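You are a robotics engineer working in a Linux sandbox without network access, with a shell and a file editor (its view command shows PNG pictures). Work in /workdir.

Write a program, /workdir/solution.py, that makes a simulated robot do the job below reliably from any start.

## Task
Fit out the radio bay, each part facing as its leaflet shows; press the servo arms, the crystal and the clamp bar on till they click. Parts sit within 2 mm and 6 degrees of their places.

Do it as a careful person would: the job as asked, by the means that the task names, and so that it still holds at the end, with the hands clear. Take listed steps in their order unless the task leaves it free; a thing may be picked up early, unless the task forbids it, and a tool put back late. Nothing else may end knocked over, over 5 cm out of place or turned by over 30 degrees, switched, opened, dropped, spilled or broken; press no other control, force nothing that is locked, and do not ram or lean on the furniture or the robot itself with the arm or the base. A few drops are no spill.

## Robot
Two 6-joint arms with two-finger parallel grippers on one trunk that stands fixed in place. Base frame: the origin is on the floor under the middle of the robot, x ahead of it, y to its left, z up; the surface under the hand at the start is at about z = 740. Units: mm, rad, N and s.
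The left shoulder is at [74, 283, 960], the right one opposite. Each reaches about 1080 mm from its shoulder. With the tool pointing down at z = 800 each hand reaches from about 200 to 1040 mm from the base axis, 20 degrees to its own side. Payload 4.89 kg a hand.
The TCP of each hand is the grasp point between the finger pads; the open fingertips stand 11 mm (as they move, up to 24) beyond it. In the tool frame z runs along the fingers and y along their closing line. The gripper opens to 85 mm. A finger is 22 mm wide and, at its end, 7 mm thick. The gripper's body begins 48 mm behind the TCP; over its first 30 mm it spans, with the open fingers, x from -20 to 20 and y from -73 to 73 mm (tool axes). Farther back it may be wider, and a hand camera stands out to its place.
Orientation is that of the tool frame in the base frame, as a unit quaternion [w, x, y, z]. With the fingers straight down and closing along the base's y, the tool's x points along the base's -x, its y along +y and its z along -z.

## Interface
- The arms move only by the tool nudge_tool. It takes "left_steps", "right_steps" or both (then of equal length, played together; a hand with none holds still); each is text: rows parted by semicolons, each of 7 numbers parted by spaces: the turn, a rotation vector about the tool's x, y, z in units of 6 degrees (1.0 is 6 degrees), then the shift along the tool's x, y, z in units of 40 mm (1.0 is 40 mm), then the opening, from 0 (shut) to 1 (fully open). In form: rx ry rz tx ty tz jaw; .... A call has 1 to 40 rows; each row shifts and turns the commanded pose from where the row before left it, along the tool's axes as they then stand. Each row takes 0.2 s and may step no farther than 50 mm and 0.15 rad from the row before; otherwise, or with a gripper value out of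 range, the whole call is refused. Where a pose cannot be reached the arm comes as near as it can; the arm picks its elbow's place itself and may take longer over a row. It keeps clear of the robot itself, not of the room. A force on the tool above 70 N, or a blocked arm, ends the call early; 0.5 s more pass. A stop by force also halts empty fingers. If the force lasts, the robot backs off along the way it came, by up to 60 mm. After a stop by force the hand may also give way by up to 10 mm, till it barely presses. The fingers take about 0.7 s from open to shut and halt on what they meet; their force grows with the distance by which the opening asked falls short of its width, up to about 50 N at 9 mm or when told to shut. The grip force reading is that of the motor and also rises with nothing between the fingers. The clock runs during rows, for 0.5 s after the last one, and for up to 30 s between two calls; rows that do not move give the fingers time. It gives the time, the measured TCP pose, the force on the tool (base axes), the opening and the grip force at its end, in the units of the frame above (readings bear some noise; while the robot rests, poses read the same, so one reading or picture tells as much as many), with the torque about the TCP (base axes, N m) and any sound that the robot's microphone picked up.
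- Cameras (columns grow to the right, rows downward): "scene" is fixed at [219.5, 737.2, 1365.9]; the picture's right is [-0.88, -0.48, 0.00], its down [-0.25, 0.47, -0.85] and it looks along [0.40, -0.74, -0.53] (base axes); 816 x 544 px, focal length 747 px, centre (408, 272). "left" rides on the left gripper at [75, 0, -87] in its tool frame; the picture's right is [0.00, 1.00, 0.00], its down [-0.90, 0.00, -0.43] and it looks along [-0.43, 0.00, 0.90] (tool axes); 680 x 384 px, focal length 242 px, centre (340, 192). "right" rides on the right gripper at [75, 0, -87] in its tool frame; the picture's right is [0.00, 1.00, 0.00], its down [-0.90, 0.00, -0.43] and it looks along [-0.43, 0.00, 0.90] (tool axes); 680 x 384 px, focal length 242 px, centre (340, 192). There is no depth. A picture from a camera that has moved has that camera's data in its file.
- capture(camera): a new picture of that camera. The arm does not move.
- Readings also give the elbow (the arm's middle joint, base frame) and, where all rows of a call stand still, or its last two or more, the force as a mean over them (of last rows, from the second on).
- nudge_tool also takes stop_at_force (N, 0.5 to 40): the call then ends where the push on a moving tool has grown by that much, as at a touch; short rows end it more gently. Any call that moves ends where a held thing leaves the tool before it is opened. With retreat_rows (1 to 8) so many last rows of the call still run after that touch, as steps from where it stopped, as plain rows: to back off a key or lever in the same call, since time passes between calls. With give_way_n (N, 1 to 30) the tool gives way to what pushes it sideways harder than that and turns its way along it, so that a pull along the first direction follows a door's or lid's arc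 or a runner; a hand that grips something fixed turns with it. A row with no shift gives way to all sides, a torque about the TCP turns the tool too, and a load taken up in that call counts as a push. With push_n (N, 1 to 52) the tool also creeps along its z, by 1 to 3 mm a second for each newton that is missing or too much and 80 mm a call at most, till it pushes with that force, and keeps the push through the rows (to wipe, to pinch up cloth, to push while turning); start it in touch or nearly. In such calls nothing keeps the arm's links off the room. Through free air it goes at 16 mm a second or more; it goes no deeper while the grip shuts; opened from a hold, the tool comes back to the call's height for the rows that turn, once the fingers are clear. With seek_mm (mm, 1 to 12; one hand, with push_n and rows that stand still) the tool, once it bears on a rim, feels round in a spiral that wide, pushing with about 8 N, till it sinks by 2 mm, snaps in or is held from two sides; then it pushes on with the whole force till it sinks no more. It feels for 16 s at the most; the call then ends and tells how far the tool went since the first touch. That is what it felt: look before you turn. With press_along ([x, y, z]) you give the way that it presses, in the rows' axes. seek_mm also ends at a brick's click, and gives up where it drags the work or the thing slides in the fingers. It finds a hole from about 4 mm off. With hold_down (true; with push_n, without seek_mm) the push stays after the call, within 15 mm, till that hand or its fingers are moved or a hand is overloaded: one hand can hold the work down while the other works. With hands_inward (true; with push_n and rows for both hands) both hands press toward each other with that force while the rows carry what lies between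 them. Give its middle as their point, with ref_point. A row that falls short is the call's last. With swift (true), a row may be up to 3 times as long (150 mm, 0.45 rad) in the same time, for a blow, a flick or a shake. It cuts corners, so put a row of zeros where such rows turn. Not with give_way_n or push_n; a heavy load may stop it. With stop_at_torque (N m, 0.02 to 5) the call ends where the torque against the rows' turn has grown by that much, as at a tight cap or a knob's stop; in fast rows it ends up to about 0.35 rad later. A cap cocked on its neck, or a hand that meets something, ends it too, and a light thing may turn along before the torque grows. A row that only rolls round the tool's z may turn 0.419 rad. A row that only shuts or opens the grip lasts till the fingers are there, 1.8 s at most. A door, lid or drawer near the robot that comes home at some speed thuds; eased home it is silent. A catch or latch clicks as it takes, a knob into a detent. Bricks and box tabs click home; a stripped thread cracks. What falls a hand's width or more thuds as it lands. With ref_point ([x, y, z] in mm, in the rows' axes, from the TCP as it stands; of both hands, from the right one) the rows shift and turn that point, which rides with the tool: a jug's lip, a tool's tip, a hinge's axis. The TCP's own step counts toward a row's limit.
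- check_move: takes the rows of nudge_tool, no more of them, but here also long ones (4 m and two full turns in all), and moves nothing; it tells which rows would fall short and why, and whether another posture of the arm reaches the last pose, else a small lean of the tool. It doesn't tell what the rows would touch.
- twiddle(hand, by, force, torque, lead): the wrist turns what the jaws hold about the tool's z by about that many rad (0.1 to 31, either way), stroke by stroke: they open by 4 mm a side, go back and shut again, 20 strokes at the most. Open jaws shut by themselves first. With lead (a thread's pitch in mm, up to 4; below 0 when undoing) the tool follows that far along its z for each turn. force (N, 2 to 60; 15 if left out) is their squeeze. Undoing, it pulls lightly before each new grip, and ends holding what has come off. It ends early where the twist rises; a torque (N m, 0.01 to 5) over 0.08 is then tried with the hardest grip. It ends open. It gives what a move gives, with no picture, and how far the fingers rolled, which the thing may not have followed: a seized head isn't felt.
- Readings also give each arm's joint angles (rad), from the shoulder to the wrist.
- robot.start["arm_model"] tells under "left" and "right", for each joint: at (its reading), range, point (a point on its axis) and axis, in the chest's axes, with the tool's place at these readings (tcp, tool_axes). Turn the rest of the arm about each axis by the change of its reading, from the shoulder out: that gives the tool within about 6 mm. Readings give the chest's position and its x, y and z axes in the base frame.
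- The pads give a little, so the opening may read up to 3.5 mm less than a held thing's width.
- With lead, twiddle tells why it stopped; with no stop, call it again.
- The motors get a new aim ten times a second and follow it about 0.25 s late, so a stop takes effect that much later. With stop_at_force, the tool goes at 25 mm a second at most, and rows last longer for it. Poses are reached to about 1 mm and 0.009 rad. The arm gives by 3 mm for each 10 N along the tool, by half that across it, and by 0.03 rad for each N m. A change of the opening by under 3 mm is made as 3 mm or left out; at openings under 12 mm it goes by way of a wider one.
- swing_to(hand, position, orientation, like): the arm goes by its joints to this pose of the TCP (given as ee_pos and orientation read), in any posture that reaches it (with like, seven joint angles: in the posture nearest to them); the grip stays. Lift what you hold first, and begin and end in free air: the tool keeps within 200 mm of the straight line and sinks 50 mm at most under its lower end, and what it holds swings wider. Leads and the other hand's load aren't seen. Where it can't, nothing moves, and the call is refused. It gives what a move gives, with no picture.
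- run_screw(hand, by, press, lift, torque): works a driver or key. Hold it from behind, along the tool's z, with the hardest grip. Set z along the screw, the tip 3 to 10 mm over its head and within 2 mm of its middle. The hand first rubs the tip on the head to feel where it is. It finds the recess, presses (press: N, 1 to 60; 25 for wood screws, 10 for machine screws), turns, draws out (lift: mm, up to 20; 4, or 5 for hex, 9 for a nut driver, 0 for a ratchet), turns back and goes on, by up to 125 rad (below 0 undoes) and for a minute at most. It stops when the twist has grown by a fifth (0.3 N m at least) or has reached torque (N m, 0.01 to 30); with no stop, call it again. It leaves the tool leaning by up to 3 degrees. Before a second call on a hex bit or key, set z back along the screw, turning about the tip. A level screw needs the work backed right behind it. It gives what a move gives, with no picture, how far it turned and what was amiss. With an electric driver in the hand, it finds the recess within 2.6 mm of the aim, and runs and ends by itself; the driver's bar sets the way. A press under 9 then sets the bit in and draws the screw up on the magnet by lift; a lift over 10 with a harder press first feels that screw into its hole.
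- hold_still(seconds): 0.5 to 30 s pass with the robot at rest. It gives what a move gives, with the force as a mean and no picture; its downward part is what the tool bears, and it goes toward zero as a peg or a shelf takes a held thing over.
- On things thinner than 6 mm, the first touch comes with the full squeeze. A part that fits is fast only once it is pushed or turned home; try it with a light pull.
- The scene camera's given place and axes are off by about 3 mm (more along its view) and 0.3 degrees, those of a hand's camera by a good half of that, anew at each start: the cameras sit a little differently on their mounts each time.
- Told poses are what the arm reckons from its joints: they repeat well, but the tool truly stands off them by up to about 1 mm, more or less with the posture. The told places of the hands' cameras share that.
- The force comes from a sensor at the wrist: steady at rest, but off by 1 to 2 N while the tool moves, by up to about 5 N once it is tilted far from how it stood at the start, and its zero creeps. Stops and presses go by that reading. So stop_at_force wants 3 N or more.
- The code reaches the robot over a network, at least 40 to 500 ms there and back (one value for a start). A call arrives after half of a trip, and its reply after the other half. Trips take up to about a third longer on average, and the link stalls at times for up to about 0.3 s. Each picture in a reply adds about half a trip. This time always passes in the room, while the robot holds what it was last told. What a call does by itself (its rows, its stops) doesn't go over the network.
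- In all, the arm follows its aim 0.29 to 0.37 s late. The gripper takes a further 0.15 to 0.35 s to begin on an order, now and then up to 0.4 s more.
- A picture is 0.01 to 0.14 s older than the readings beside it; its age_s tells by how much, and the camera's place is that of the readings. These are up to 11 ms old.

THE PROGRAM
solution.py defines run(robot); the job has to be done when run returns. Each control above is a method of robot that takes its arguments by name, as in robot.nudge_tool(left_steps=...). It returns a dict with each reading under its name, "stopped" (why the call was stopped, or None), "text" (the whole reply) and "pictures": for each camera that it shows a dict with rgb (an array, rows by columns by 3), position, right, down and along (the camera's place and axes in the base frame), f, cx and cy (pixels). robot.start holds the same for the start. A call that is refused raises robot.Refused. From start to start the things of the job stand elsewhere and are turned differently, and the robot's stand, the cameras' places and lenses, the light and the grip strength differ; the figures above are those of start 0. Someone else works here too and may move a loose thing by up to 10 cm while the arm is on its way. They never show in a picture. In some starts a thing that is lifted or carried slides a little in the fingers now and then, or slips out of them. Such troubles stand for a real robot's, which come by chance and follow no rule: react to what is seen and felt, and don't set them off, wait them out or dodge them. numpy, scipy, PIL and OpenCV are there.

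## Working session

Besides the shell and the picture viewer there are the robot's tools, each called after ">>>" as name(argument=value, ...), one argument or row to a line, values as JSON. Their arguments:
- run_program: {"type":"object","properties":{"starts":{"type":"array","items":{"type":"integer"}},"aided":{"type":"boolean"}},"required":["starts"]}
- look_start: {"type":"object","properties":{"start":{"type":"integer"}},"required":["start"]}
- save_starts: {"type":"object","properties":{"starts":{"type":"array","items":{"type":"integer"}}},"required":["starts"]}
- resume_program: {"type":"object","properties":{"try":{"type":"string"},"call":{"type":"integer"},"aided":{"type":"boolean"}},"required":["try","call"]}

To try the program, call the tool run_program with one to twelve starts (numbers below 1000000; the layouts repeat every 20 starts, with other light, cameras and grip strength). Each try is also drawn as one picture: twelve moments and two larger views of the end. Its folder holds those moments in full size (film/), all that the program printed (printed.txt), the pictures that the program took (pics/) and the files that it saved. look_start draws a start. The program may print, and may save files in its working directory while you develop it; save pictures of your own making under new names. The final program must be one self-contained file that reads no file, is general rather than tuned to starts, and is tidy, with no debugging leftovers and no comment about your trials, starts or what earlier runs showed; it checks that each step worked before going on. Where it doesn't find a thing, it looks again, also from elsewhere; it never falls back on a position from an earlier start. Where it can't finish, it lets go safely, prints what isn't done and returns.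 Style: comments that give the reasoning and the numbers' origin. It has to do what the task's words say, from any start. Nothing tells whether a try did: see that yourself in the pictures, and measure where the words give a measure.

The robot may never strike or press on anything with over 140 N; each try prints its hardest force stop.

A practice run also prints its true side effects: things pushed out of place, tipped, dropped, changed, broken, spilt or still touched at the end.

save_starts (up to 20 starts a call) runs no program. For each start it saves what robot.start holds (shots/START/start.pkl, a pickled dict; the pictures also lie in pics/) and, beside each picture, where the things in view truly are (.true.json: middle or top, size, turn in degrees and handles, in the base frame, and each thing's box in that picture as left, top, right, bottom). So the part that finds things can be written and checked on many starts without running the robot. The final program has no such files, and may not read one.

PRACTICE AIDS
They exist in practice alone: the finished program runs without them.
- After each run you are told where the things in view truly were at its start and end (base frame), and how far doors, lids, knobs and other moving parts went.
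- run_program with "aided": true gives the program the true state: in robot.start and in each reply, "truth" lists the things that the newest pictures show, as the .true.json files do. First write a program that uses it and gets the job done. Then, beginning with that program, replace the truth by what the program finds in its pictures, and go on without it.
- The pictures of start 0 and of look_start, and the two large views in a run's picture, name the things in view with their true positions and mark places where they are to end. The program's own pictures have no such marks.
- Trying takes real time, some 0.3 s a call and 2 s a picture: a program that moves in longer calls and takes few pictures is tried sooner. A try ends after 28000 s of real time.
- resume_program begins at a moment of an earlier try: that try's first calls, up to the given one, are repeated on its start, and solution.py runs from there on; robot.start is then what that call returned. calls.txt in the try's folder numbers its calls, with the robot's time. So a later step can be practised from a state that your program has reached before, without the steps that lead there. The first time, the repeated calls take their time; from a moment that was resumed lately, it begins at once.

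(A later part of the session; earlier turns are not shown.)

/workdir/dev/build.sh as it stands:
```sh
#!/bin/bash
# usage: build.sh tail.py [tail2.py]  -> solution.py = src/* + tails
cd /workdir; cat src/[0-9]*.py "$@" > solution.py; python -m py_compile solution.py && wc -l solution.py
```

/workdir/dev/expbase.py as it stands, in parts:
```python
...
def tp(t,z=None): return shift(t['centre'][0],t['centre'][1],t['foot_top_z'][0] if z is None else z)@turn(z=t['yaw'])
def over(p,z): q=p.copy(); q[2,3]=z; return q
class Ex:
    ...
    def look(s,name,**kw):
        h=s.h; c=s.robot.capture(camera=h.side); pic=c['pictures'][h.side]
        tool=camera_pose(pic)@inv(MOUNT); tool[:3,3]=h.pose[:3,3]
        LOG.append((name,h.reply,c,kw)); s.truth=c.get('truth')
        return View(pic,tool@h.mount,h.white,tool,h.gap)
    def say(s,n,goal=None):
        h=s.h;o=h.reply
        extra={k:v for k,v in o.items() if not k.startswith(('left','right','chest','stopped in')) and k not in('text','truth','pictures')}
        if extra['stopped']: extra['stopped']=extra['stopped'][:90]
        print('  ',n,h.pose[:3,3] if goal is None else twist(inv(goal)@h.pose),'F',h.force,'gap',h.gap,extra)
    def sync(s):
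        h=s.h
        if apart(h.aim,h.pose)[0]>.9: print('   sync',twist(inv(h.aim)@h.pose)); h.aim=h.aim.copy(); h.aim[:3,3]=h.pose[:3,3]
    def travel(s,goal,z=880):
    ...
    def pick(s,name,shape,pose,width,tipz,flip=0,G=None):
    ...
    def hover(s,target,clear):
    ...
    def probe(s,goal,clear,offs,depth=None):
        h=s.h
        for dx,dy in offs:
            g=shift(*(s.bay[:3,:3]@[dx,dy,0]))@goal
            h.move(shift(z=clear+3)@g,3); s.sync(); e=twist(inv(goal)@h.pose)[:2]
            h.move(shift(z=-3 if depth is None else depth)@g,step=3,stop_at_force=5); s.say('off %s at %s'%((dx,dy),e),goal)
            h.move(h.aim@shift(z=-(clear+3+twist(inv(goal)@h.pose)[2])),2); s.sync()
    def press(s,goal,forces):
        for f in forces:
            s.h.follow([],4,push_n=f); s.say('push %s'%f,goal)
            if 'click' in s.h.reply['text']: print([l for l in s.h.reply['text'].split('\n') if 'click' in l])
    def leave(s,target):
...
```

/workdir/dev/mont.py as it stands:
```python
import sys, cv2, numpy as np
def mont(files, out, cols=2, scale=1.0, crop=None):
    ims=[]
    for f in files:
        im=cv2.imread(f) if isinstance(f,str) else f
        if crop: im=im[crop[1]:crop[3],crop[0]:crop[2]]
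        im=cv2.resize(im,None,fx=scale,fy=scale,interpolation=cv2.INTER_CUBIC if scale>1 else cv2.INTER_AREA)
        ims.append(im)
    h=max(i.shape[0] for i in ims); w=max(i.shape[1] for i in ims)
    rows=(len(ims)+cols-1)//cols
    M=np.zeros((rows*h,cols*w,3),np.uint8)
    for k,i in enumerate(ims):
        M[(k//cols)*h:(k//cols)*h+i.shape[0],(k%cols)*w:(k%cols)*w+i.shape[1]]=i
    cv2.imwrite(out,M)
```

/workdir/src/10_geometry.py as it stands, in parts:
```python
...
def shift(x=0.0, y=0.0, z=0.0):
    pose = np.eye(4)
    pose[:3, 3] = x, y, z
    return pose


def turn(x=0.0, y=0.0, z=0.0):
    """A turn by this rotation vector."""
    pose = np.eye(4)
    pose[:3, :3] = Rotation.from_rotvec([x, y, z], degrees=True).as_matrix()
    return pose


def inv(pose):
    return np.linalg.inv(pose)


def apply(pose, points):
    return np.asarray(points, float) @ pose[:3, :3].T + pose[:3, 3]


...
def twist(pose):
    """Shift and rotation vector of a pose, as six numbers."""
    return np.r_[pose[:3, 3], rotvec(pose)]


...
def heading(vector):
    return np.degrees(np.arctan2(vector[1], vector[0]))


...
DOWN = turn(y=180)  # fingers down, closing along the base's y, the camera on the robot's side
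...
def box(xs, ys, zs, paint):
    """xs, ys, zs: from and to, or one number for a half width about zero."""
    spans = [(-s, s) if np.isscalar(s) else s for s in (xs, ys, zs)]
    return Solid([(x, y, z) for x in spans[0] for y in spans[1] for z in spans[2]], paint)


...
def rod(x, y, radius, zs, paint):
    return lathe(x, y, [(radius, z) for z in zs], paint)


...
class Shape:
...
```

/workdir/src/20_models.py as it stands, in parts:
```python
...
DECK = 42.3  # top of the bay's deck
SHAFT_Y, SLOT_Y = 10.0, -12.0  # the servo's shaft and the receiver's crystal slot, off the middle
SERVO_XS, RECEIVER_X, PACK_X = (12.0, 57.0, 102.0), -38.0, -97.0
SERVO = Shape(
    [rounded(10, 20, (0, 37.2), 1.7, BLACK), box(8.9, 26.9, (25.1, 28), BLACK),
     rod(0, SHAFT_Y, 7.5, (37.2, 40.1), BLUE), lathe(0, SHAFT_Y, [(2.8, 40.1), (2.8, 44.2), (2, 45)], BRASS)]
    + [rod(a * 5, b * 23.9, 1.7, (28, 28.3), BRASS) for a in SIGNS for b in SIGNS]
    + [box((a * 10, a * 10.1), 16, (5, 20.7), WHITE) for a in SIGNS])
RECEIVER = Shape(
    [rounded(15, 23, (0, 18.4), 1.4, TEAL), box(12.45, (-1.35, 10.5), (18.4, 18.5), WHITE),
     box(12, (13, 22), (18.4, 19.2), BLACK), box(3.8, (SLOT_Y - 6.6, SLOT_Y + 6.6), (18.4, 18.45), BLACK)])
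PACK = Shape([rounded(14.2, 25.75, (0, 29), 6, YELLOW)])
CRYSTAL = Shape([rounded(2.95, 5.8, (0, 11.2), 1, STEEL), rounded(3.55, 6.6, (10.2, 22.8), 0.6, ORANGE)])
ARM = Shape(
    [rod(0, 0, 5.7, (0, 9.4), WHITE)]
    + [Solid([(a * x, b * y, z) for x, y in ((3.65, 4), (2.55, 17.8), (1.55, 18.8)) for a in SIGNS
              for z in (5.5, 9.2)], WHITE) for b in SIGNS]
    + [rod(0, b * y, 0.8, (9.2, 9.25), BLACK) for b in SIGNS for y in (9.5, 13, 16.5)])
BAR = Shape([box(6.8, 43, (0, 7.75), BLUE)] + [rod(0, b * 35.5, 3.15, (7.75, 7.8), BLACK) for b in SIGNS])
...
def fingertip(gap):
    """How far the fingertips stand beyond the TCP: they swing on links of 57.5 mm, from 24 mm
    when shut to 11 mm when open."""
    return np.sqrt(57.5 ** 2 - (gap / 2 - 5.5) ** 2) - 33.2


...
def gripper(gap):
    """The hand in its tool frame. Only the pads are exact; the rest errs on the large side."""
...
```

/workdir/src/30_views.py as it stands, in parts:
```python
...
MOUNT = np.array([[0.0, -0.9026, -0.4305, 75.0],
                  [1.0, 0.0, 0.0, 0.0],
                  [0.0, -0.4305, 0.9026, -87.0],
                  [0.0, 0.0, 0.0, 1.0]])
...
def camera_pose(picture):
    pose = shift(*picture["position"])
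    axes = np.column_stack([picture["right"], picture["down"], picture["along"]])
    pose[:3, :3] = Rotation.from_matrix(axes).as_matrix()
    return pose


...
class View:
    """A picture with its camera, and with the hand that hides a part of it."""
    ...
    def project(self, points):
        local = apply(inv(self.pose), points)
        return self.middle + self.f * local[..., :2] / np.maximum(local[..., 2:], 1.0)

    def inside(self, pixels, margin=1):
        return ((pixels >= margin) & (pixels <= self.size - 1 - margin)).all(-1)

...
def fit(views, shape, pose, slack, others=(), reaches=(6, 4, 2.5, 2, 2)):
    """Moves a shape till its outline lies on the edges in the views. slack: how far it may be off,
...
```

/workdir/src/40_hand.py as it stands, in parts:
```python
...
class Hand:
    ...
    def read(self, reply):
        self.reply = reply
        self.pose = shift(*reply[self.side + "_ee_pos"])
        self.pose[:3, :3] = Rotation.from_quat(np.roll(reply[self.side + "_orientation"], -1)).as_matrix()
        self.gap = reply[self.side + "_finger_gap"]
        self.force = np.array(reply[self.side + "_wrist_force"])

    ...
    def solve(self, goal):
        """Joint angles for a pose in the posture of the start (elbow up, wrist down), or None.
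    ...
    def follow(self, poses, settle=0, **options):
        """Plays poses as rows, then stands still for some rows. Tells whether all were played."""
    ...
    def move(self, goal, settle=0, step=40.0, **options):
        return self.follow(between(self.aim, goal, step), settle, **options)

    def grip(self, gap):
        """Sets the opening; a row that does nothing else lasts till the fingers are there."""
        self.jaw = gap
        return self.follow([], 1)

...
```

```bash
cd /workdir; grep -vE "^(left_|right_|chest|left joints|t: )" runs/007_start2/printed.txt | sed -e "s/'stopped': None,//" -e "s/stopped in row//; s/(left hand): the force on the tool changed by as much as was ask[^']*//"| cut -c1-300
```

```text
pads [-0.22 -0.47  0.22  0.   -0.   -0.  ] 1.0
bay [ 0.01  0.32 -0.98  0.08 -0.12 -0.13] 0.9424368331073333
standard servo seen [-0.45 -0.18 -0.13 -0.01  0.    0.21] 0.9292035398230089
   down [ 0.07 -0.01 -0.31  0.   -0.01 -0.19] F [0.  0.8 0.9] gap 32.4 { 't': 20.0}
   shut [434.  195.5 791.9] F [0.4 0.9 0.9] gap 20.0 { 't': 21.6}
   held [-0.05  0.12 -0.15 -0.08 -0.07  0.01] 0.6932078359151704
   bay [-0.17  0.06  0.04 -0.18 -0.04 -0.02] 0.8946978462505576
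   off (1, 0) at [-0.01 -1.1 ] [ -0.27  -0.1  -23.13   0.14   0.11   0.06] F [0.2 0.9 1.3] gap 20.0 {'stopped': ' 4 ', 't': 32.5}
   sync [-0.54 -1.05 -0.03  0.11  0.    0.  ]
   off (1.5, 0) at [ 0.02 -1.79] [ -0.15  -0.49 -23.13  -0.2    0.1    0.06] F [-0.7  2.7 -0.1] gap 20.0 {'stopped': ' 4 ', 't': 37.2}
   sync [ 0.27 -1.08 -0.63  0.23 -0.11  0.  ]
   off (2.2, 0) at [ 0.11 -1.59] [  0.79  -1.25 -23.83  -0.08  -0.01   0.06] F [-0.1  0.6  0.5] gap 20.0 {'stopped': ' 4 ', 't': 41.9}
   sync [-0.64 -1.23 -0.03  0.11  0.    0.  ]
   off (3, 0) at [ 0.16 -2.49] [  0.01  -1.49 -24.03  -0.08  -0.01   0.06] F [-0.9  0.8  0.9] gap 20.0 {'stopped': ' 4 ', 't': 46.5}
   sync [ 0.48 -1.48  0.07  0.11  0.    0.  ]
   off (0, 1) at [-0.79  0.26] [ -0.28   0.2  -23.23   0.03   0.1    0.06] F [-0.9  0.   1.3] gap 20.0 {'stopped': ' 4 ', 't': 51.1}
   sync [-1.22  0.63 -0.04  0.   -0.11  0.  ]
   sync [-0.12 -1.14 -0.83  0.38 -0.12 -0.39]
   off (0, 1.5) at [-1.61 -1.18] [ -0.57  -0.12 -23.23   0.38  -0.    -0.39] F [-0.7 -0.1  1. ] gap 20.0 {'stopped': ' 4 ', 't': 55.8}
   sync [-0.85  0.71 -0.34  0.   -0.11  0.  ]
   off (0, 2.2) at [-1.94 -0.7 ] [ -1.04  -0.64 -24.03  -0.42  -0.25   0.18] F [-1.4  0.4  0.7] gap 20.0 {'stopped': ' 4 ', 't': 60.4}
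   sync [-1.31 -0.14 -0.43  0.   -0.11 -0.  ]
   off (0, 3) at [-2.47 -0.03] [ -2.28  -0.01 -25.03   0.38  -0.12   0.18] F [0.1 0.3 1.3] gap 20.0 {'stopped': ' 4 ', 't': 65.0}
   off (0, 0) at [-0.18  0.2 ] [ 0.04 -0.35 -0.33 -0.09  0.1  -0.4 ] F [0.  0.3 0.9] gap 20.0 {'stopped': ' 11 ', 't': 71.3}
   seek [-0.19  0.14 -0.33  0.25  0.45  0.29] F [-0.1  1.   1.4] gap 20.0 {'stopped': ' 4 (left hand): it sank and bears again, or is held from two sides; the comm', 't': 79.7, 'the left tool went since the first touch': [-2.8, -1.7, -24.8]}
the left tool went since the first touch: [-2.8, -1.7, -24.8]
 4 (left hand): it sank and bears again, or is held from two sides; the commanded pose is now the measured one
   open [696.1 -17.7 808.8] F [0.3 0.7 0.6] gap 29.6 { 't': 81.1}
   final [ 0.33 -0.53  0.27 -1.37 -0.15 -0.24] 0.9315831141363334
   truth [12.3  -0.04 39.91] -87.0 0 [757.0, 802.0]
   truth [ -39.01 -284.81   22.56] 36.0 0 [740.0, 785.0]
   truth [-323.71 -231.55   23.43] -32.0 0 [740.0, 785.0]
servo arm seen [-0.41 -0.03  0.01  0.    0.   -0.05] 0.9742268041237113
   down [ 0.27 -0.51  0.41  0.    0.   -0.28] F [-0.3  0.4  0.3] gap 23.1 { 't': 94.3}
   shut [535.7 171.9 786.3] F [-0.3  0.2  0.6] gap 11.6 { 't': 95.7}
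   held [-0.06 -0.02  0.   -0.1   0.01 -0.36] 0.758169412922469
   bay [ 0.04 -0.2   0.05 -0.04 -0.02 -0.  ] 0.8953166227761342
   off (0, 0) at [ 0.21 -0.43] [ 0.08 -0.4  -1.87  0.1  -0.13 -0.3 ] F [0.  0.8 1.1] gap 11.6 {'stopped': ' 4 ', 't': 106.1}
   off (0.5, 0) at [ 0.42 -0.42] [ 0.27 -0.29 -1.87  0.09 -0.13  0.28] F [0.  0.1 1.5] gap 11.6 {'stopped': ' 4 ', 't': 110.7}
   off (1, 0) at [-0.64 -1.08] [-0.91 -1.08 -5.09  0.1  -0.13 -0.18] F [-0.3  0.2  1. ] gap 11.6 {'stopped': ' 4 ', 't': 115.2}
   off (1.5, 0) at [ 0.81 -1.9 ] [ 0.75 -1.98 -5.25 -0.49  0.09  0.27] F [-0.4  0.7  1.4] gap 11.6 {'stopped': ' 4 ', 't': 119.7}
   off (2.2, 0) at [-0.28 -2.16] [-0.33 -2.35 -5.27  0.32  0.34 -0.18] F [-0.3 -0.1  1.8] gap 11.6 {'stopped': ' 4 ', 't': 124.2}
   off (-1, 0) at [0.63 1.  ] [ 0.5   0.93 -1.87  0.1  -0.13 -0.3 ] F [-0.3  0.1  1.7] gap 11.6 {'stopped': ' 4 ', 't': 128.9}
   off (-1.5, 0) at [0.07 2.17] [ 0.01  2.28 -5.29  0.09 -0.13  0.39] F [-0.4  0.3  1.7] gap 11.6 {'stopped': ' 4 ', 't': 133.4}
   off (0, 1) at [-1.19 -0.41] [-1.35 -0.5  -5.01 -0.37  0.09 -0.19] F [-0.4  0.   2. ] gap 11.6 {'stopped': ' 4 ', 't': 137.9}
   off (0, 1.5) at [-1.08 -0.31] [-1.06 -0.09 -5.4   0.09 -0.13  0.39] F [-0.3  0.2  2. ] gap 11.6 {'stopped': ' 4 ', 't': 142.4}
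   off (0, -1) at [ 1.32 -0.47] [ 1.17 -0.23 -1.84  0.1  -0.13 -0.07] F [-0.3  0.4  1.2] gap 11.6 {'stopped': ' 4 ', 't': 147.1}
   sync [-0.8   0.5   0.23  0.    0.   -0.  ]
   off (0, -1.5) at [ 2.24 -0.62] [ 2.18 -0.9  -4.92  0.1  -0.13 -0.07] F [-0.5  0.   1.6] gap 11.6 {'stopped': ' 4 ', 't': 151.6}
   touch [-0.08  0.5  -1.78 -0.15  0.44 -0.19] F [-0.2 -0.2  1.2] gap 11.6 {'stopped': ' 4 ', 't': 156.0}
   push 8 [-0.18  0.39 -1.58 -0.15  0.44 -0.19] F [-2.2  0.7  8. ] gap 11.6 { 't': 157.7}
   push 12 [-0.17  0.29 -1.48 -0.15  0.44 -0.19] F [-3.2  1.5 12.4] gap 11.6 { 't': 159.3}
   push 16 [ 0.01  0.21 -0.47 -0.15  0.44 -0.19] F [-4.6  2.1 14.1] gap 11.6 { 't': 160.9, 'heard': 'snap'}
   push 20 [ 0.01  0.11 -0.47 -0.14  0.33 -0.19] F [-5.5  3.4 19.9] gap 11.6 { 't': 162.5}
   push 25 [ 0.11  0.12 -0.17 -0.03  0.33 -0.19] F [-5.5  1.8 24.9] gap 11.6 { 't': 164.2}
   push 30 [-0.22 -0.09  1.22  0.09  0.22 -0.19] F [-6.4  2.2 28.4] gap 11.6 { 't': 165.8}
   push 40 [-0.34  0.01  2.12 -0.02  0.21 -0.19] F [-9.3  4.  40.5] gap 11.6 { 't': 167.4}
   open [707.1 -17.3 820.9] F [-0.1  0.6  0.3] gap 21.2 { 't': 169.7}
   sync [ 0.05  0.85 21.41 -0.12  0.23 -0.12]
   final [ 0.25 -0.88  0.87  0.53  0.22  0.29] 0.9513897051917244
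   truth [12.84 10.06 62.88] -87.0 0 [797.0, 807.0]
   truth [-150.54 -151.92   25.99] -90.0 0 [760.0, 769.0]
   truth [-115.58 -153.66   25.89] -90.0 0 [760.0, 769.0]
radio receiver seen [-0.15 -0.75 -0.18  0.    0.    0.21] 0.8844215069002213
   down [ 0.13 -0.31 -0.17 -0.11  0.02  0.23] F [0.  0.4 1. ] gap 42.4 { 't': 182.4}
   shut [ 565.1 -141.9  771. ] F [-0.1  0.2  1.1] gap 30.0 { 't': 184.5}
   held [-0.13 -0.09 -0.21 -0.55 -0.2  -0.51] 0.634790686903649
   bay [0.17 0.22 0.16 0.13 0.1  0.03] 0.8972209409738058
   sync [ 0.4   0.03 -1.11 -0.09  0.28  0.19]
   off (1, 0) at [ 0.33 -0.93] [-0.07  0.02 -3.8  -0.1   0.4   0.19] F [-0.9  0.2  0.9] gap 30.0 {'stopped': ' 5 ', 't': 194.5}
   sync [ 0.14 -0.97  0.19 -0.    0.    0.  ]
   off (1.5, 0) at [-0.52 -1.79] [-0.92 -1.02 -4.9  -0.32  0.05 -0.15] F [-0.9  1.   1.1] gap 30.0 {'stopped': ' 4 ', 't': 199.1}
   sync [ 0.91 -0.61 -0.11  0.47 -0.33 -0.12]
   off (2.2, 0) at [-0.02 -1.66] [-0.46 -2.39 -6.31  0.15 -0.17 -0.15] F [0.2 0.8 1.2] gap 30.0 {'stopped': ' 4 ', 't': 203.5}
   off (0, 1) at [-1.23  0.28] [-0.58  0.19 -4.1   0.15 -0.17  0.3 ] F [-0.1  0.1  0.7] gap 30.0 {'stopped': ' 4 ', 't': 208.1}
   off (0, 1.5) at [-1.35  0.77] [-2.08 -0.19 -5.38  0.15 -0.28 -0.15] F [-0.7 -0.5  1.3] gap 30.0 {'stopped': ' 4 ', 't': 212.7}
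   off (0, 2.2) at [-1.93  0.34] [-1.8   0.23 -5.09 -0.1   0.51 -0.15] F [-0.7 -0.1  0.9] gap 30.0 {'stopped': ' 3 ', 't': 217.1}
   touch [ 0.26  0.12 -0.2   0.15 -0.17  0.3 ] F [-0.4  0.5  1.3] gap 30.0 {'stopped': ' 4 ', 't': 221.7}
   open [692.9  31.9 813.1] F [-0.3  0.6  1. ] gap 40.0 { 't': 223.2}
   final [ 0.24 -0.51 -0.27 -0.6  -0.28 -0.22] 0.8562143958890283
   truth [-37.98   0.51  52.78] -87.0 0 [782.0, 801.0]
tool axes [ 0.82 -0.03 -0.57] [-1.    0.03  0.  ] [ 0.    0.97  2.3   4.22  1.55 -0.02]
   sync [-0.72 -0.05 -0.65 -0.29  0.08 -0.04]
receiver crystal seen [ 0.01 -0.33 -0.05 -0.4  -0.    0.  ] 0.8335594927258158
   down [ -1.42   0.14 -10.29  -0.1    0.23  -0.03] F [0.3 0.7 2. ] gap 25.6 {'stopped': ' 2 ', 't': 238.7}
   shut [608.4 278.1 762.9] F [-2.3  1.3  6.7] gap 13.7 { 't': 240.2}
stand axes [-0.57  0.02 -0.82] [-0.82  0.03  0.57] [ 0.02  0.78  1.41  1.58  1.58 -0.01]
   sync [-0.16  0.33  1.08 -0.11 -0.16  0.  ]
   held [-0.28 -0.04 -0.12  0.    1.31 -0.03] 0.525
   touch [-0.35 -0.25  0.45 -0.11 -0.16  0.  ] F [ 1.6 -0.5  2.8] gap 13.7 {'stopped': ' 5 ', 't': 253.9}
[{'name': 'receiver crystal', 'centre': [600.0, 280.0, 751.0], 'size': [7.0, 14.0, 23.0], 'yaw': -2.0, 'tilt': 0, 'foot_top_z': [740.0, 763.0]}]
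Traceback (most recent call last):
  File "solution.py", line 545, in run
    try: run2(Ex(robot))
         ~~~~^^^^^^^^^^^
  File "solution.py", line 665, in run2
    e.pick('receiver crystal',CRYSTAL,stand,13.2,14,flip=90)
    ~~~~~~^^^^^^^^^^^^^^^^^^^^^^^^^^^^^^^^^^^^^^^^^^^^^^^^^^
  File "solution.py", line 589, in pick
    h.jaw=70; s.travel(pose@G@shift(z=-45))
              ~~~~~~~~^^^^^^^^^^^^^^^^^^^^^
  File "solution.py", line 579, in travel
    assert j1 is not None
           ^^^^^^^^^^^^^^
AssertionError
```

```bash
cd /workdir; ls runs/007_start2/film; tail -30 runs/007_start2/calls.txt | cut -c1-160; python - <<'E'
import sys,glob; sys.path.insert(0,'dev')
from mont import mont
f=sorted(glob.glob('runs/007_start2/film/*'))
print(f)
mont(f[-5:-1],'dev/m1.png',2,1.0)
E
```

```text
00_0s.png
01_17s.png
02_34s.png
03_53s.png
04_71s.png
05_91s.png
06_117s.png
07_138s.png
08_164s.png
09_195s.png
10_228s.png
11_259s.png
126 208.1 s nudge_tool
127 209.6 s nudge_tool
128 211.2 s nudge_tool
129 212.7 s nudge_tool
130 214.1 s nudge_tool
131 215.7 s nudge_tool
132 217.1 s nudge_tool
133 218.5 s nudge_tool
134 219.9 s nudge_tool
135 221.7 s nudge_tool
136 223.2 s nudge_tool
137 225.0 s nudge_tool
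138 226.6 s nudge_tool
139 226.8 s capture
140 228.0 s nudge_tool
141 233.8 s nudge_tool
142 234.0 s capture
143 236.2 s nudge_tool
144 238.7 s nudge_tool
145 240.2 s nudge_tool
146 242.0 s nudge_tool
147 243.6 s nudge_tool
148 244.6 s nudge_tool
149 251.6 s nudge_tool
150 251.8 s capture
151 253.9 s nudge_tool
152 255.4 s nudge_tool
153 256.8 s nudge_tool
154 257.0 s capture
155 259.0 s nudge_tool
['runs/007_start2/film/00_0s.png', 'runs/007_start2/film/01_17s.png', 'runs/007_start2/film/02_34s.png', 'runs/007_start2/film/03_53s.png', 'runs/007_start2/film/04_71s.png', 'runs/007_start2/film/05_91s.png', 'runs/007_start2/film/06_117s.png', 'runs/007_start2/film/07_138s.png', 'runs/007_start2/film/08_164s.png', 'runs/007_start2/film/09_195s.png', 'runs/007_start2/film/10_228s.png', 'runs/007_start2/film/11_259s.png']
```

View /workdir/dev/m1.png

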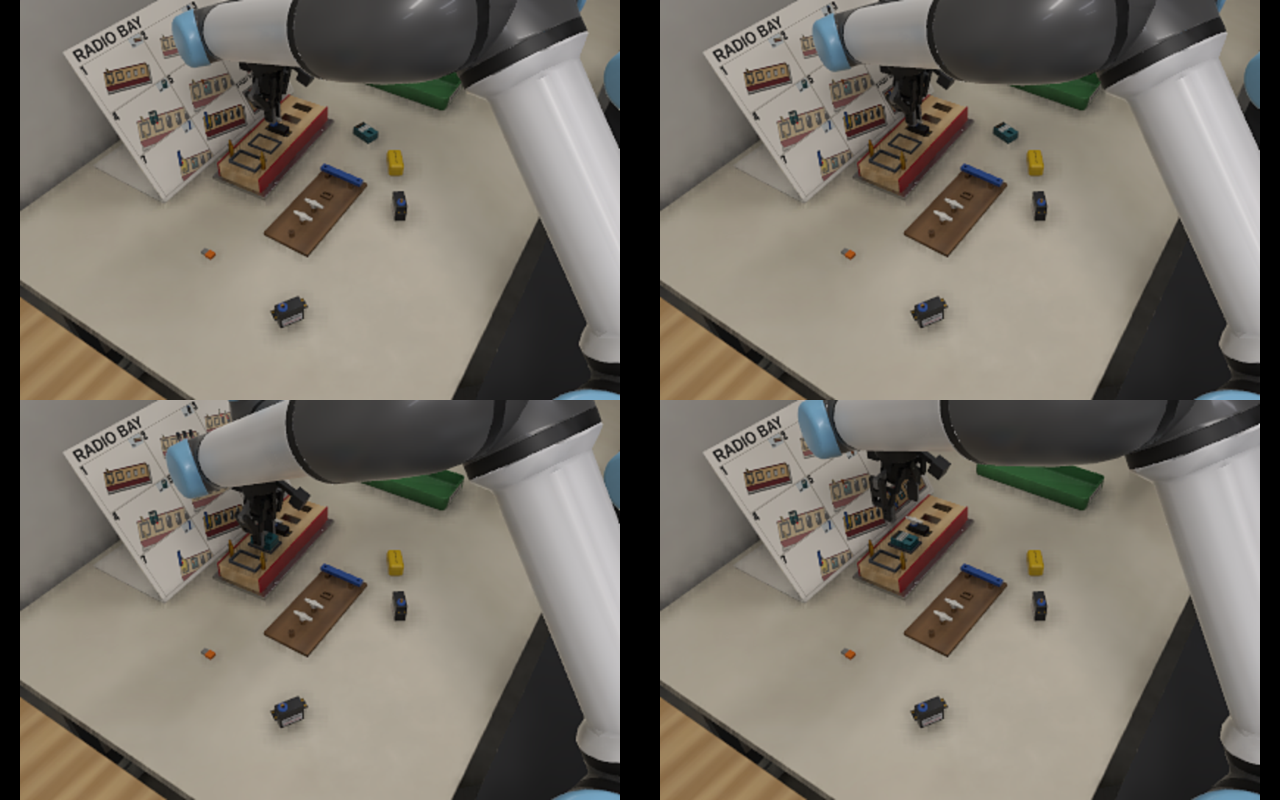

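```bash
cd /workdir; cat > dev/lib.py <<'E'
import sys,pickle,glob,json,time; sys.path.insert(0,'/workdir/dev')
for _f in sorted(glob.glob('/workdir/src/[0-9]*.py')): exec(compile(open(_f).read(),_f,'exec'))
from mont import mont
np.set_printoptions(precision=2,suppress=True,linewidth=170)
class FakeRobot:
    def __init__(s,k): s.start=pickle.load(open('/workdir/shots/%d/start.pkl'%k,'rb'))
def wire(im,v,shape,T,scale,col=(0,255,0)):
    px=v.project(apply(T,shape.edges[:,:3]))
    for p in px: cv2.circle(im,tuple(((p+.5)*scale).astype(int)),1,col,-1)
E
cat > dev/t2.py <<'E'
exec(open('/workdir/dev/lib.py').read())
def limb(a,b,r):
    d=b-a; L=np.linalg.norm(d); R=Rotation.align_vectors([d/L],[[0,0,1]])[0].as_matrix(); T=shift(*a); T[:3,:3]=R
    return Shape([rod(0,0,r,(0,L),VEIL)]),T
ims=[]
for k in range(20):
    r=FakeRobot(k); pic=r.start['pictures']['scene']; v=View(pic,camera_pose(pic),[150,150,150])
    for side in ('left','right'):
        h=Hand(r,side); p=v.project(apply(h.pose,[[0,0,-90]]))[0]; d=np.linalg.norm(v.pose[:3,3]-h.pose[:3,3])
        if v.inside(p,60) and d<750 and len(ims)<8:
            s=2.5
            im=cv2.resize(np.clip((pic['rgb'][:,:,::-1]/255.)**.55*255,0,255).astype(np.uint8),None,fx=s,fy=s,interpolation=cv2.INTER_CUBIC)
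            wire(im,v,Shape([box(22,12,(-25,0),VEIL)]),h.pose@MOUNT,s)
            wire(im,v,Shape([rod(0,0,40,(-240,-62),VEIL)]),h.pose,s,(0,0,255))
            c=(p*s).astype(int); ims.append(im[max(c[1]-330,0):c[1]+270,max(c[0]-250,0):c[0]+250]); print(k,side,d)
mont(ims,'dev/m1.png',4)
E
python dev/t2.py
```

```text
0 left 605.599826618205
3 right 672.8695415903443
5 right 632.9394046826285
10 right 699.7375293636893
13 left 648.2188673588574
14 right 533.8718291874933
15 right 736.5810274504769
16 right 669.847221387086
```

View /workdir/dev/m1.png

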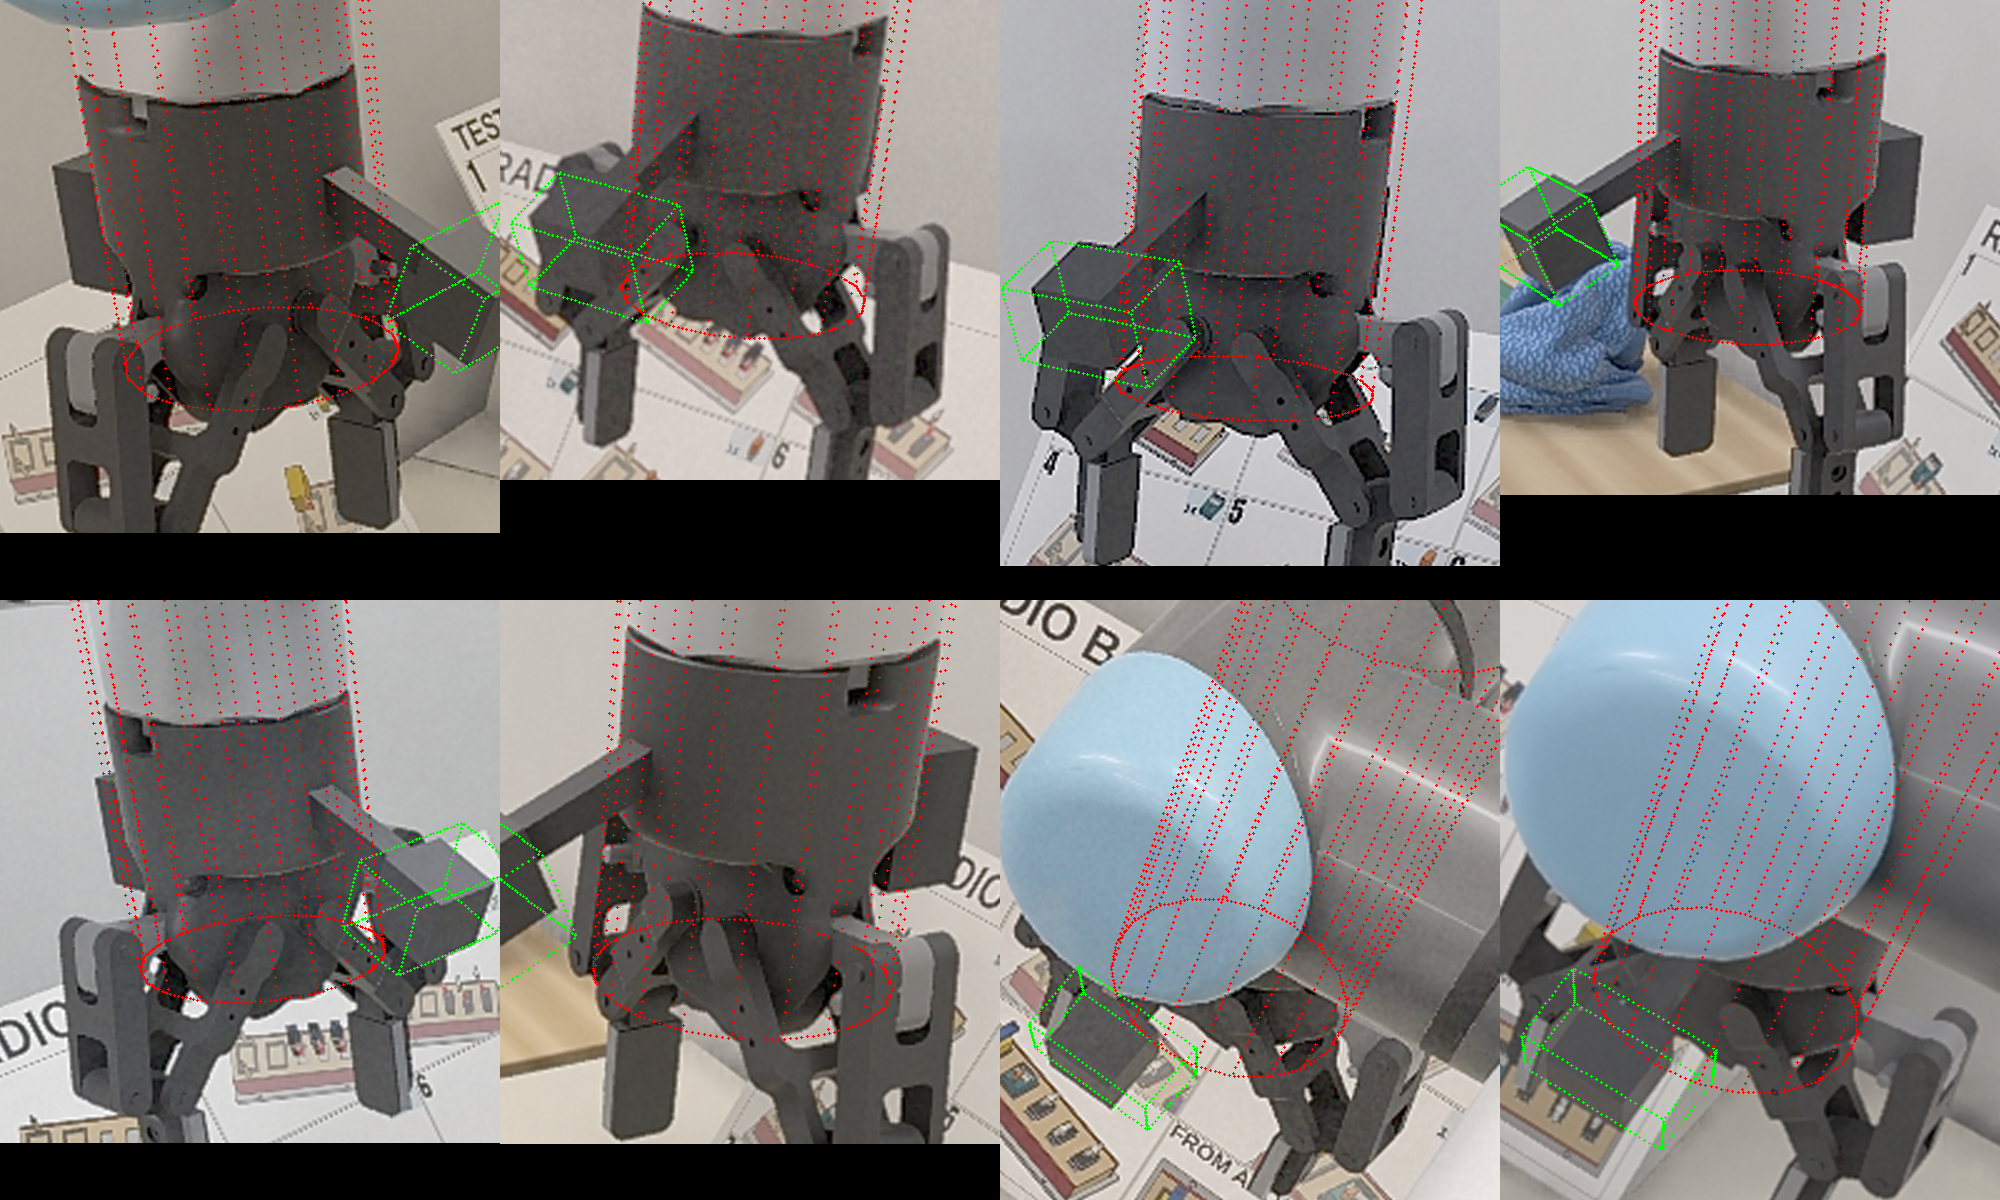

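```bash
cd /workdir; cat > dev/exp3.py <<'E'
def align(e,goal,n=4):
    h=e.h; h.move(goal,2); out=[]
    for k in range(n):
        err=twist(inv(goal)@h.pose); out.append(err[[0,1,5]])
        aim=shift(*(goal[:3,3]-h.pose[:3,3]))@h.aim
        h.follow([shift(z=2.5)@aim,aim],2)
    print('   align',*out,twist(inv(goal)@h.pose))
def tips(e,top,goal,forces):
    h=e.h
    h.grip(e.width+10); h.move(over(h.aim,h.pose[2,3]+45),3); e.sync(); h.grip(0)
    g=goal.copy(); g[:3,3]=top+[0,0,24]
    h.move(shift(z=5)@g,2); h.move(shift(z=-3)@g,step=3,stop_at_force=5); e.say('tips touch',g)
    e.press(g,forces)
    h.move(over(h.aim,h.pose[2,3]+25),3); e.sync()
def run2(e):
    h=e.h;T=e.T
    e.pick('standard servo',SERVO,tp(T['standard servo'][2]),20,27.5)
    tg=shift(12,0,DECK-25.1); g=e.hover(tg,25.1)
    align(e,shift(z=27)@g,8)
    h.move(shift(y=1.5)@h.aim,2); e.say('off',g)
    h.move(shift(z=-3)@shift(y=1.5)@g,step=3,stop_at_force=12,give_way_n=2); e.say('give way',g)
    h.follow([],4,push_n=10,give_way_n=1); e.say('push',g)
    sv=e.leave(tg)
    e.pick('servo arm',ARM,tp(T['servo arm'][0],759.9),11.4,2.5)
    tg=inv(e.bay)@sv@shift(0,SHAFT_Y,40.6); g=e.hover(tg,4.5)
    align(e,shift(z=7)@g,4)
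    h.move(shift(1.5,1.2,6.5)@g,2); h.follow([],4,push_n=10,seek_mm=3); e.say('seek',g)
    v=e.look('seeked'); held=v.tool@e.H
    p2,share=fit([v],ARM,held,[1,1,1,5,5,1]); print('   held',twist(inv(held)@p2),share)
    tips(e,apply(e.bay@tg,[0,0,9.4]),g,[10,15,20,30,50])
    e.leave(tg)
    e.pick('radio receiver',RECEIVER,tp(T['radio receiver'][0]),30,7.5)
    tg=shift(RECEIVER_X,0,DECK); g=e.hover(tg,5.2)
    align(e,shift(z=8)@g,3); h.move(shift(z=-11)@h.aim,step=3,stop_at_force=5); e.say('touch',g)
    rc=e.leave(tg)
    t=T['receiver crystal'][0]
    lying=shift(t['centre'][0],t['centre'][1],743.5)@turn(z=t['yaw'])@turn(y=-90)@shift(z=-11.5)
    c=apply(lying,[0,0,15]); zc=lying[:3,2]
    base=shift(*c)@turn(z=heading(-zc))@turn(y=-50)@DOWN@turn(z=170)@turn(z=10)
    tool=base@shift(z=-(fingertip(13.2)-6)); tool[2,3]+=7.5
    print('tool axes',tool[:3,2],tool[:3,0],zc, h.solve(tool))
    # turn the crystal first, the roll is at its end here
    e.pick('receiver crystal',CRYSTAL,lying,13.2,0,G=inv(lying)@(shift(*c[:2],740+1.5+24)@turn(z=heading(-zc))@DOWN))
    new=shift(640,250,0)@turn(z=150)@shift(-lying[0,3],-lying[1,3],0)@lying
    goal=new@inv(e.H); e.travel(shift(z=10)@goal); h.move(shift(z=-3)@goal,step=3,stop_at_force=4); e.say('touch',goal); h.grip(24); h.move(h.aim@shift(z=-40),2)
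    lying=new; c=apply(lying,[0,0,15]); zc=lying[:3,2]
    base=shift(*c)@turn(z=heading(-zc))@turn(y=-50)@DOWN@turn(z=180)
    tool=base@shift(z=-(fingertip(13.2)-6)); tool[2,3]+=2.5
    low=apply(tool,gripper(13).corners)[:,2].min(); tool[2,3]+=741-low; print('raised by',741-low)
    print('tool axes',tool[:3,2],tool[:3,0],zc, h.solve(tool))
    e.pick('receiver crystal',CRYSTAL,lying,13.2,0,G=inv(lying)@tool)
    h.move(over(h.aim,850),2)
    stand=shift(600,280,740)@turn(z=heading(zc)+180)
    goal=stand@inv(e.H); print('stand axes',goal[:3,2],goal[:3,0],h.solve(goal))
    e.travel(shift(z=10)@goal)
    v=e.look('crystal held',H=e.H); held=v.tool@e.H
    p2,share=fit([v],CRYSTAL,held,[1,1,1,2,2,2]); print('   held',twist(inv(held)@p2),share)
    h.move(shift(z=-3)@goal,step=3,stop_at_force=4); e.say('touch',goal)
    h.grip(24); h.move(h.aim@shift(z=-40),2); e.look('stood')
    print([t for t in e.truth if 'crystal' in t['name']])
    e.pick('receiver crystal',CRYSTAL,stand,13.2,13,flip=-90)
    h.move(over(h.aim,850),2)
    tg=inv(e.bay)@rc@shift(0,SLOT_Y,8)@turn(z=0); g=e.hover(tg,10.5)
    e.probe(g,10.5,[(0,0),(.5,0),(1,0),(1.5,0),(2.2,0),(-1,0),(-1.5,0),(0,1),(0,1.5),(0,-1),(0,-1.5)])
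    h.move(shift(1.5,1.2,12)@g,2); h.follow([],4,push_n=8,seek_mm=3); e.say('seek',g)
    v=e.look('seeked'); held=v.tool@e.H
    p2,share=fit([v],CRYSTAL,held,[1,1,1,5,5,5]); print('   held',twist(inv(held)@p2),share)
    e.press(g,[8,12,16,20])
    tips(e,apply(e.bay@tg,[0,0,22.8]),g,[10,20,30,50])
    e.leave(tg)
    e.pick('receiver pack',PACK,tp(T['receiver pack'][0]),28.5,9.5)
    tg=shift(PACK_X,0,DECK); g=e.hover(tg,7.1)
    e.probe(g,7.1,[(1.5,0),(2.2,0),(0,1.5),(0,2.2)])
    h.move(shift(z=9)@g,2); h.move(shift(z=-3)@g,step=3,stop_at_force=5); e.say('touch',g)
    e.leave(tg)
    e.pick('clamp bar',BAR,tp(T['clamp bar'][0],758.1),13.6,2.5)
    tg=shift(PACK_X,0,71.6); g=e.hover(tg,11.3)
    e.probe(g,11.3,[(0,0),(1,0),(1.5,0),(2.2,0),(3,0),(0,1),(0,1.5),(0,2.2)])
    h.move(shift(z=13)@g,2); h.move(shift(z=-3)@g,step=3,stop_at_force=5); e.say('touch',g)
    e.press(g,[8,12,16,20])
    tips(e,apply(e.bay@tg,[0,0,7.75]),g,[10,20,25,30,35,40,45,52])
    e.leave(tg)
E
dev/build.sh dev/expbase.py dev/exp3.py
cat > dev/pr.sh <<'E'
#!/bin/bash
grep -vE "^(left_|right_|chest|left joints|t: )" $1/printed.txt | sed -e "s/'stopped': None,//" -e "s/stopped in row//; s/(left hand): the force on the tool changed by as much as was ask[^']*//"| cut -c1-300
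E
chmod +x dev/pr.sh
```

```text
709 solution.py
```

>>> run_program(
  starts=[2],
  aided=true,
)

```text
start 2: the program ran to its end; ended at 470 s after 262 calls; force stops 0; side effects: none; picture: runs/008_start2/film.png
truly, at the start (base frame, mm): radio bay middle [695.0, -6.0, 781.0], turned -87.0 degrees; standard servo middle [434.0, 195.0, 762.0], turned -119.0 degrees; standard servo middle [409.0, 19.0, 762.0], turned 36.0 degrees; standard servo middle [448.0, 306.0, 762.0], turned -32.0 degrees; radio receiver middle [566.0, -142.0, 750.0], turned -107.0 degrees; receiver pack middle [469.0, -85.0, 754.0], turned -146.0 degrees; servo arm middle [536.0, 172.0, 765.0], turned -90.0 degrees; servo arm middle [536.0, 137.0, 765.0], turned -90.0 degrees; servo arm middle [536.0, 102.0, 765.0], turned -90.0 degrees; receiver crystal middle [635.0, 277.0, 743.0], turned -2.0 degrees; clamp bar middle [535.0, 7.0, 762.0], turned -90.0 degrees; leaflet middle [874.0, 19.0, 873.0], turned -90.0 degrees; small parts board middle [536.0, 90.0, 752.0], turned -90.0 degrees; green scrap tray middle [600.0, -360.0, 757.0], turned -90.0 degrees
truly, at the end (base frame, mm): radio bay middle [695.0, -6.0, 781.0], turned -87.0 degrees; standard servo middle [434.0, 195.0, 762.0], turned -119.0 degrees; standard servo middle [409.0, 19.0, 762.0], turned 36.0 degrees; standard servo middle [696.0, -18.0, 779.0], turned -87.0 degrees; radio receiver middle [694.0, 32.0, 792.0], turned -87.0 degrees; receiver pack middle [691.0, 91.0, 796.0], turned -87.0 degrees; servo arm middle [706.0, -17.0, 802.0], turned -83.0 degrees; servo arm middle [536.0, 137.0, 765.0], turned -90.0 degrees; servo arm middle [536.0, 102.0, 765.0], turned -90.0 degrees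; receiver crystal middle [682.0, 31.0, 805.0], turned -87.0 degrees; clamp bar middle [690.0, 91.0, 816.0], turned -87.0 degrees; leaflet middle [883.0, 20.0, 873.0], turned -91.0 degrees; small parts board middle [536.0, 90.0, 752.0], turned -90.0 degrees; spinner cone middle [640.0, -590.0, 894.0], turned -90.0 degrees; broken propeller middle [640.0, -583.0, 859.0], turned -90.0 degrees; drive plate middle [640.0, -590.0, 850.0], turned -90.0 degrees
at [-1.45  0.09] [-0.63 -0.05 -9.31 -0.01  0.29 -0.2 ] F [ 0.1  0.4 -0.2] gap 14.0 {'stopped': 'stopped in row 4 (left hand): the force on the tool changed by as much as was asked; the c', 't': 426.3}
   sync [-0.54 -0.75 -0.9   0.   -0.    0.  ]
   off (0, 2.2) at [-2.74  0.33] [ -2.4    0.25 -11.78   0.24  -0.27  -0.2 ] F [0.  0.2 0.9] gap 14.0 {'stopped': 'stopped in row 3 (left hand): the force on the tool changed by as much as was asked; the c', 't': 430.7}
   touch [-0.3   0.2  -2.02 -0.    0.29  0.37] F [-0.3  0.3  1.6] gap 14.0 {'stopped': 'stopped in row 6 (left hand): the force on the tool changed by as much as was asked; the c', 't': 435.5}
   push 8 [-0.39  0.09 -1.92  0.12  0.18  0.37] F [-1.5  0.8  8.7] gap 14.0 {'stopped': None, 't': 437.1}
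   push 12 [-0.49  0.09 -1.91  0.    0.18  0.37] F [-2.6  1.5 10.9] gap 14.0 {'stopped': None, 't': 438.8}
   push 16 [-0.49  0.09 -1.81  0.    0.18  0.26] F [-3.5  1.7 15. ] gap 14.0 {'stopped': None, 't': 440.4}
   push 20 [-0.49 -0.01 -1.71  0.    0.06  0.26] F [-5.2  2.5 21. ] gap 14.0 {'stopped': None, 't': 442.0}
   sync [ 0.57  0.06  9.39 -0.   -0.    0.  ]
   tips touch [-0.23 -0.05 -2.09 -0.    0.06 -0.32] F [-0.9 -0.1  1.3] gap 0.0 {'stopped': 'stopped in row 3 (left hand): the force on the tool changed by as much as was asked; the c', 't': 449.8}
   push 10 [-0.22 -0.15 -1.89  0.11  0.07 -0.32] F [-2.6  0.8 10.5] gap 0.0 {'stopped': None, 't': 451.5}
   push 20 [-0.32 -0.15 -1.79  0.   -0.05 -0.32] F [-5.1  1.8 19. ] gap 0.0 {'stopped': None, 't': 453.1}
   push 25 [-0.31 -0.25 -1.69  0.   -0.05 -0.32] F [-6.4  2.4 24.9] gap 0.0 {'stopped': None, 't': 454.7}
   push 30 [ 0.08  0.27 -0.8   0.11  0.29 -0.32] F [-6.1  2.6 28.8] gap 0.0 {'stopped': None, 't': 456.3, 'heard': 'snap'}
   push 35 [-0.02  0.27 -0.8   0.1   0.41 -0.32] F [-8.   3.1 34.9] gap 0.0 {'stopped': None, 't': 457.9}
   push 40 [-0.02  0.17 -0.7  -0.01  0.41 -0.32] F [-9.   3.6 41. ] gap 0.0 {'stopped': None, 't': 459.6}
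   push 45 [-0.02  0.17 -0.7  -0.01  0.29 -0.2 ] F [-10.1   3.9  45. ] gap 0.0 {'stopped': None, 't': 461.2}
   push 52 [-0.01 -0.03 -0.7  -0.01  0.29 -0.2 ] F [-11.7   4.6  51. ] gap 0.0 {'stopped': None, 't': 462.8}
   sync [-0.73 -0.35 24.81  0.12 -0.11 -0.  ]
   open [690.2  90.9 842.6] F [-0.4  0.5  0. ] gap 24.1 {'stopped': None, 't': 465.9}
   sync [ 0.78  0.45  0.49  0.12 -0.11 -0.  ]
   final [ 0.13 -0.11  0.99 -0.82  0.14 -0.02] 0.9514694418708478
   truth [-97.07  -0.01  76.95] -87.0 0 [812.0, 820.0]
```

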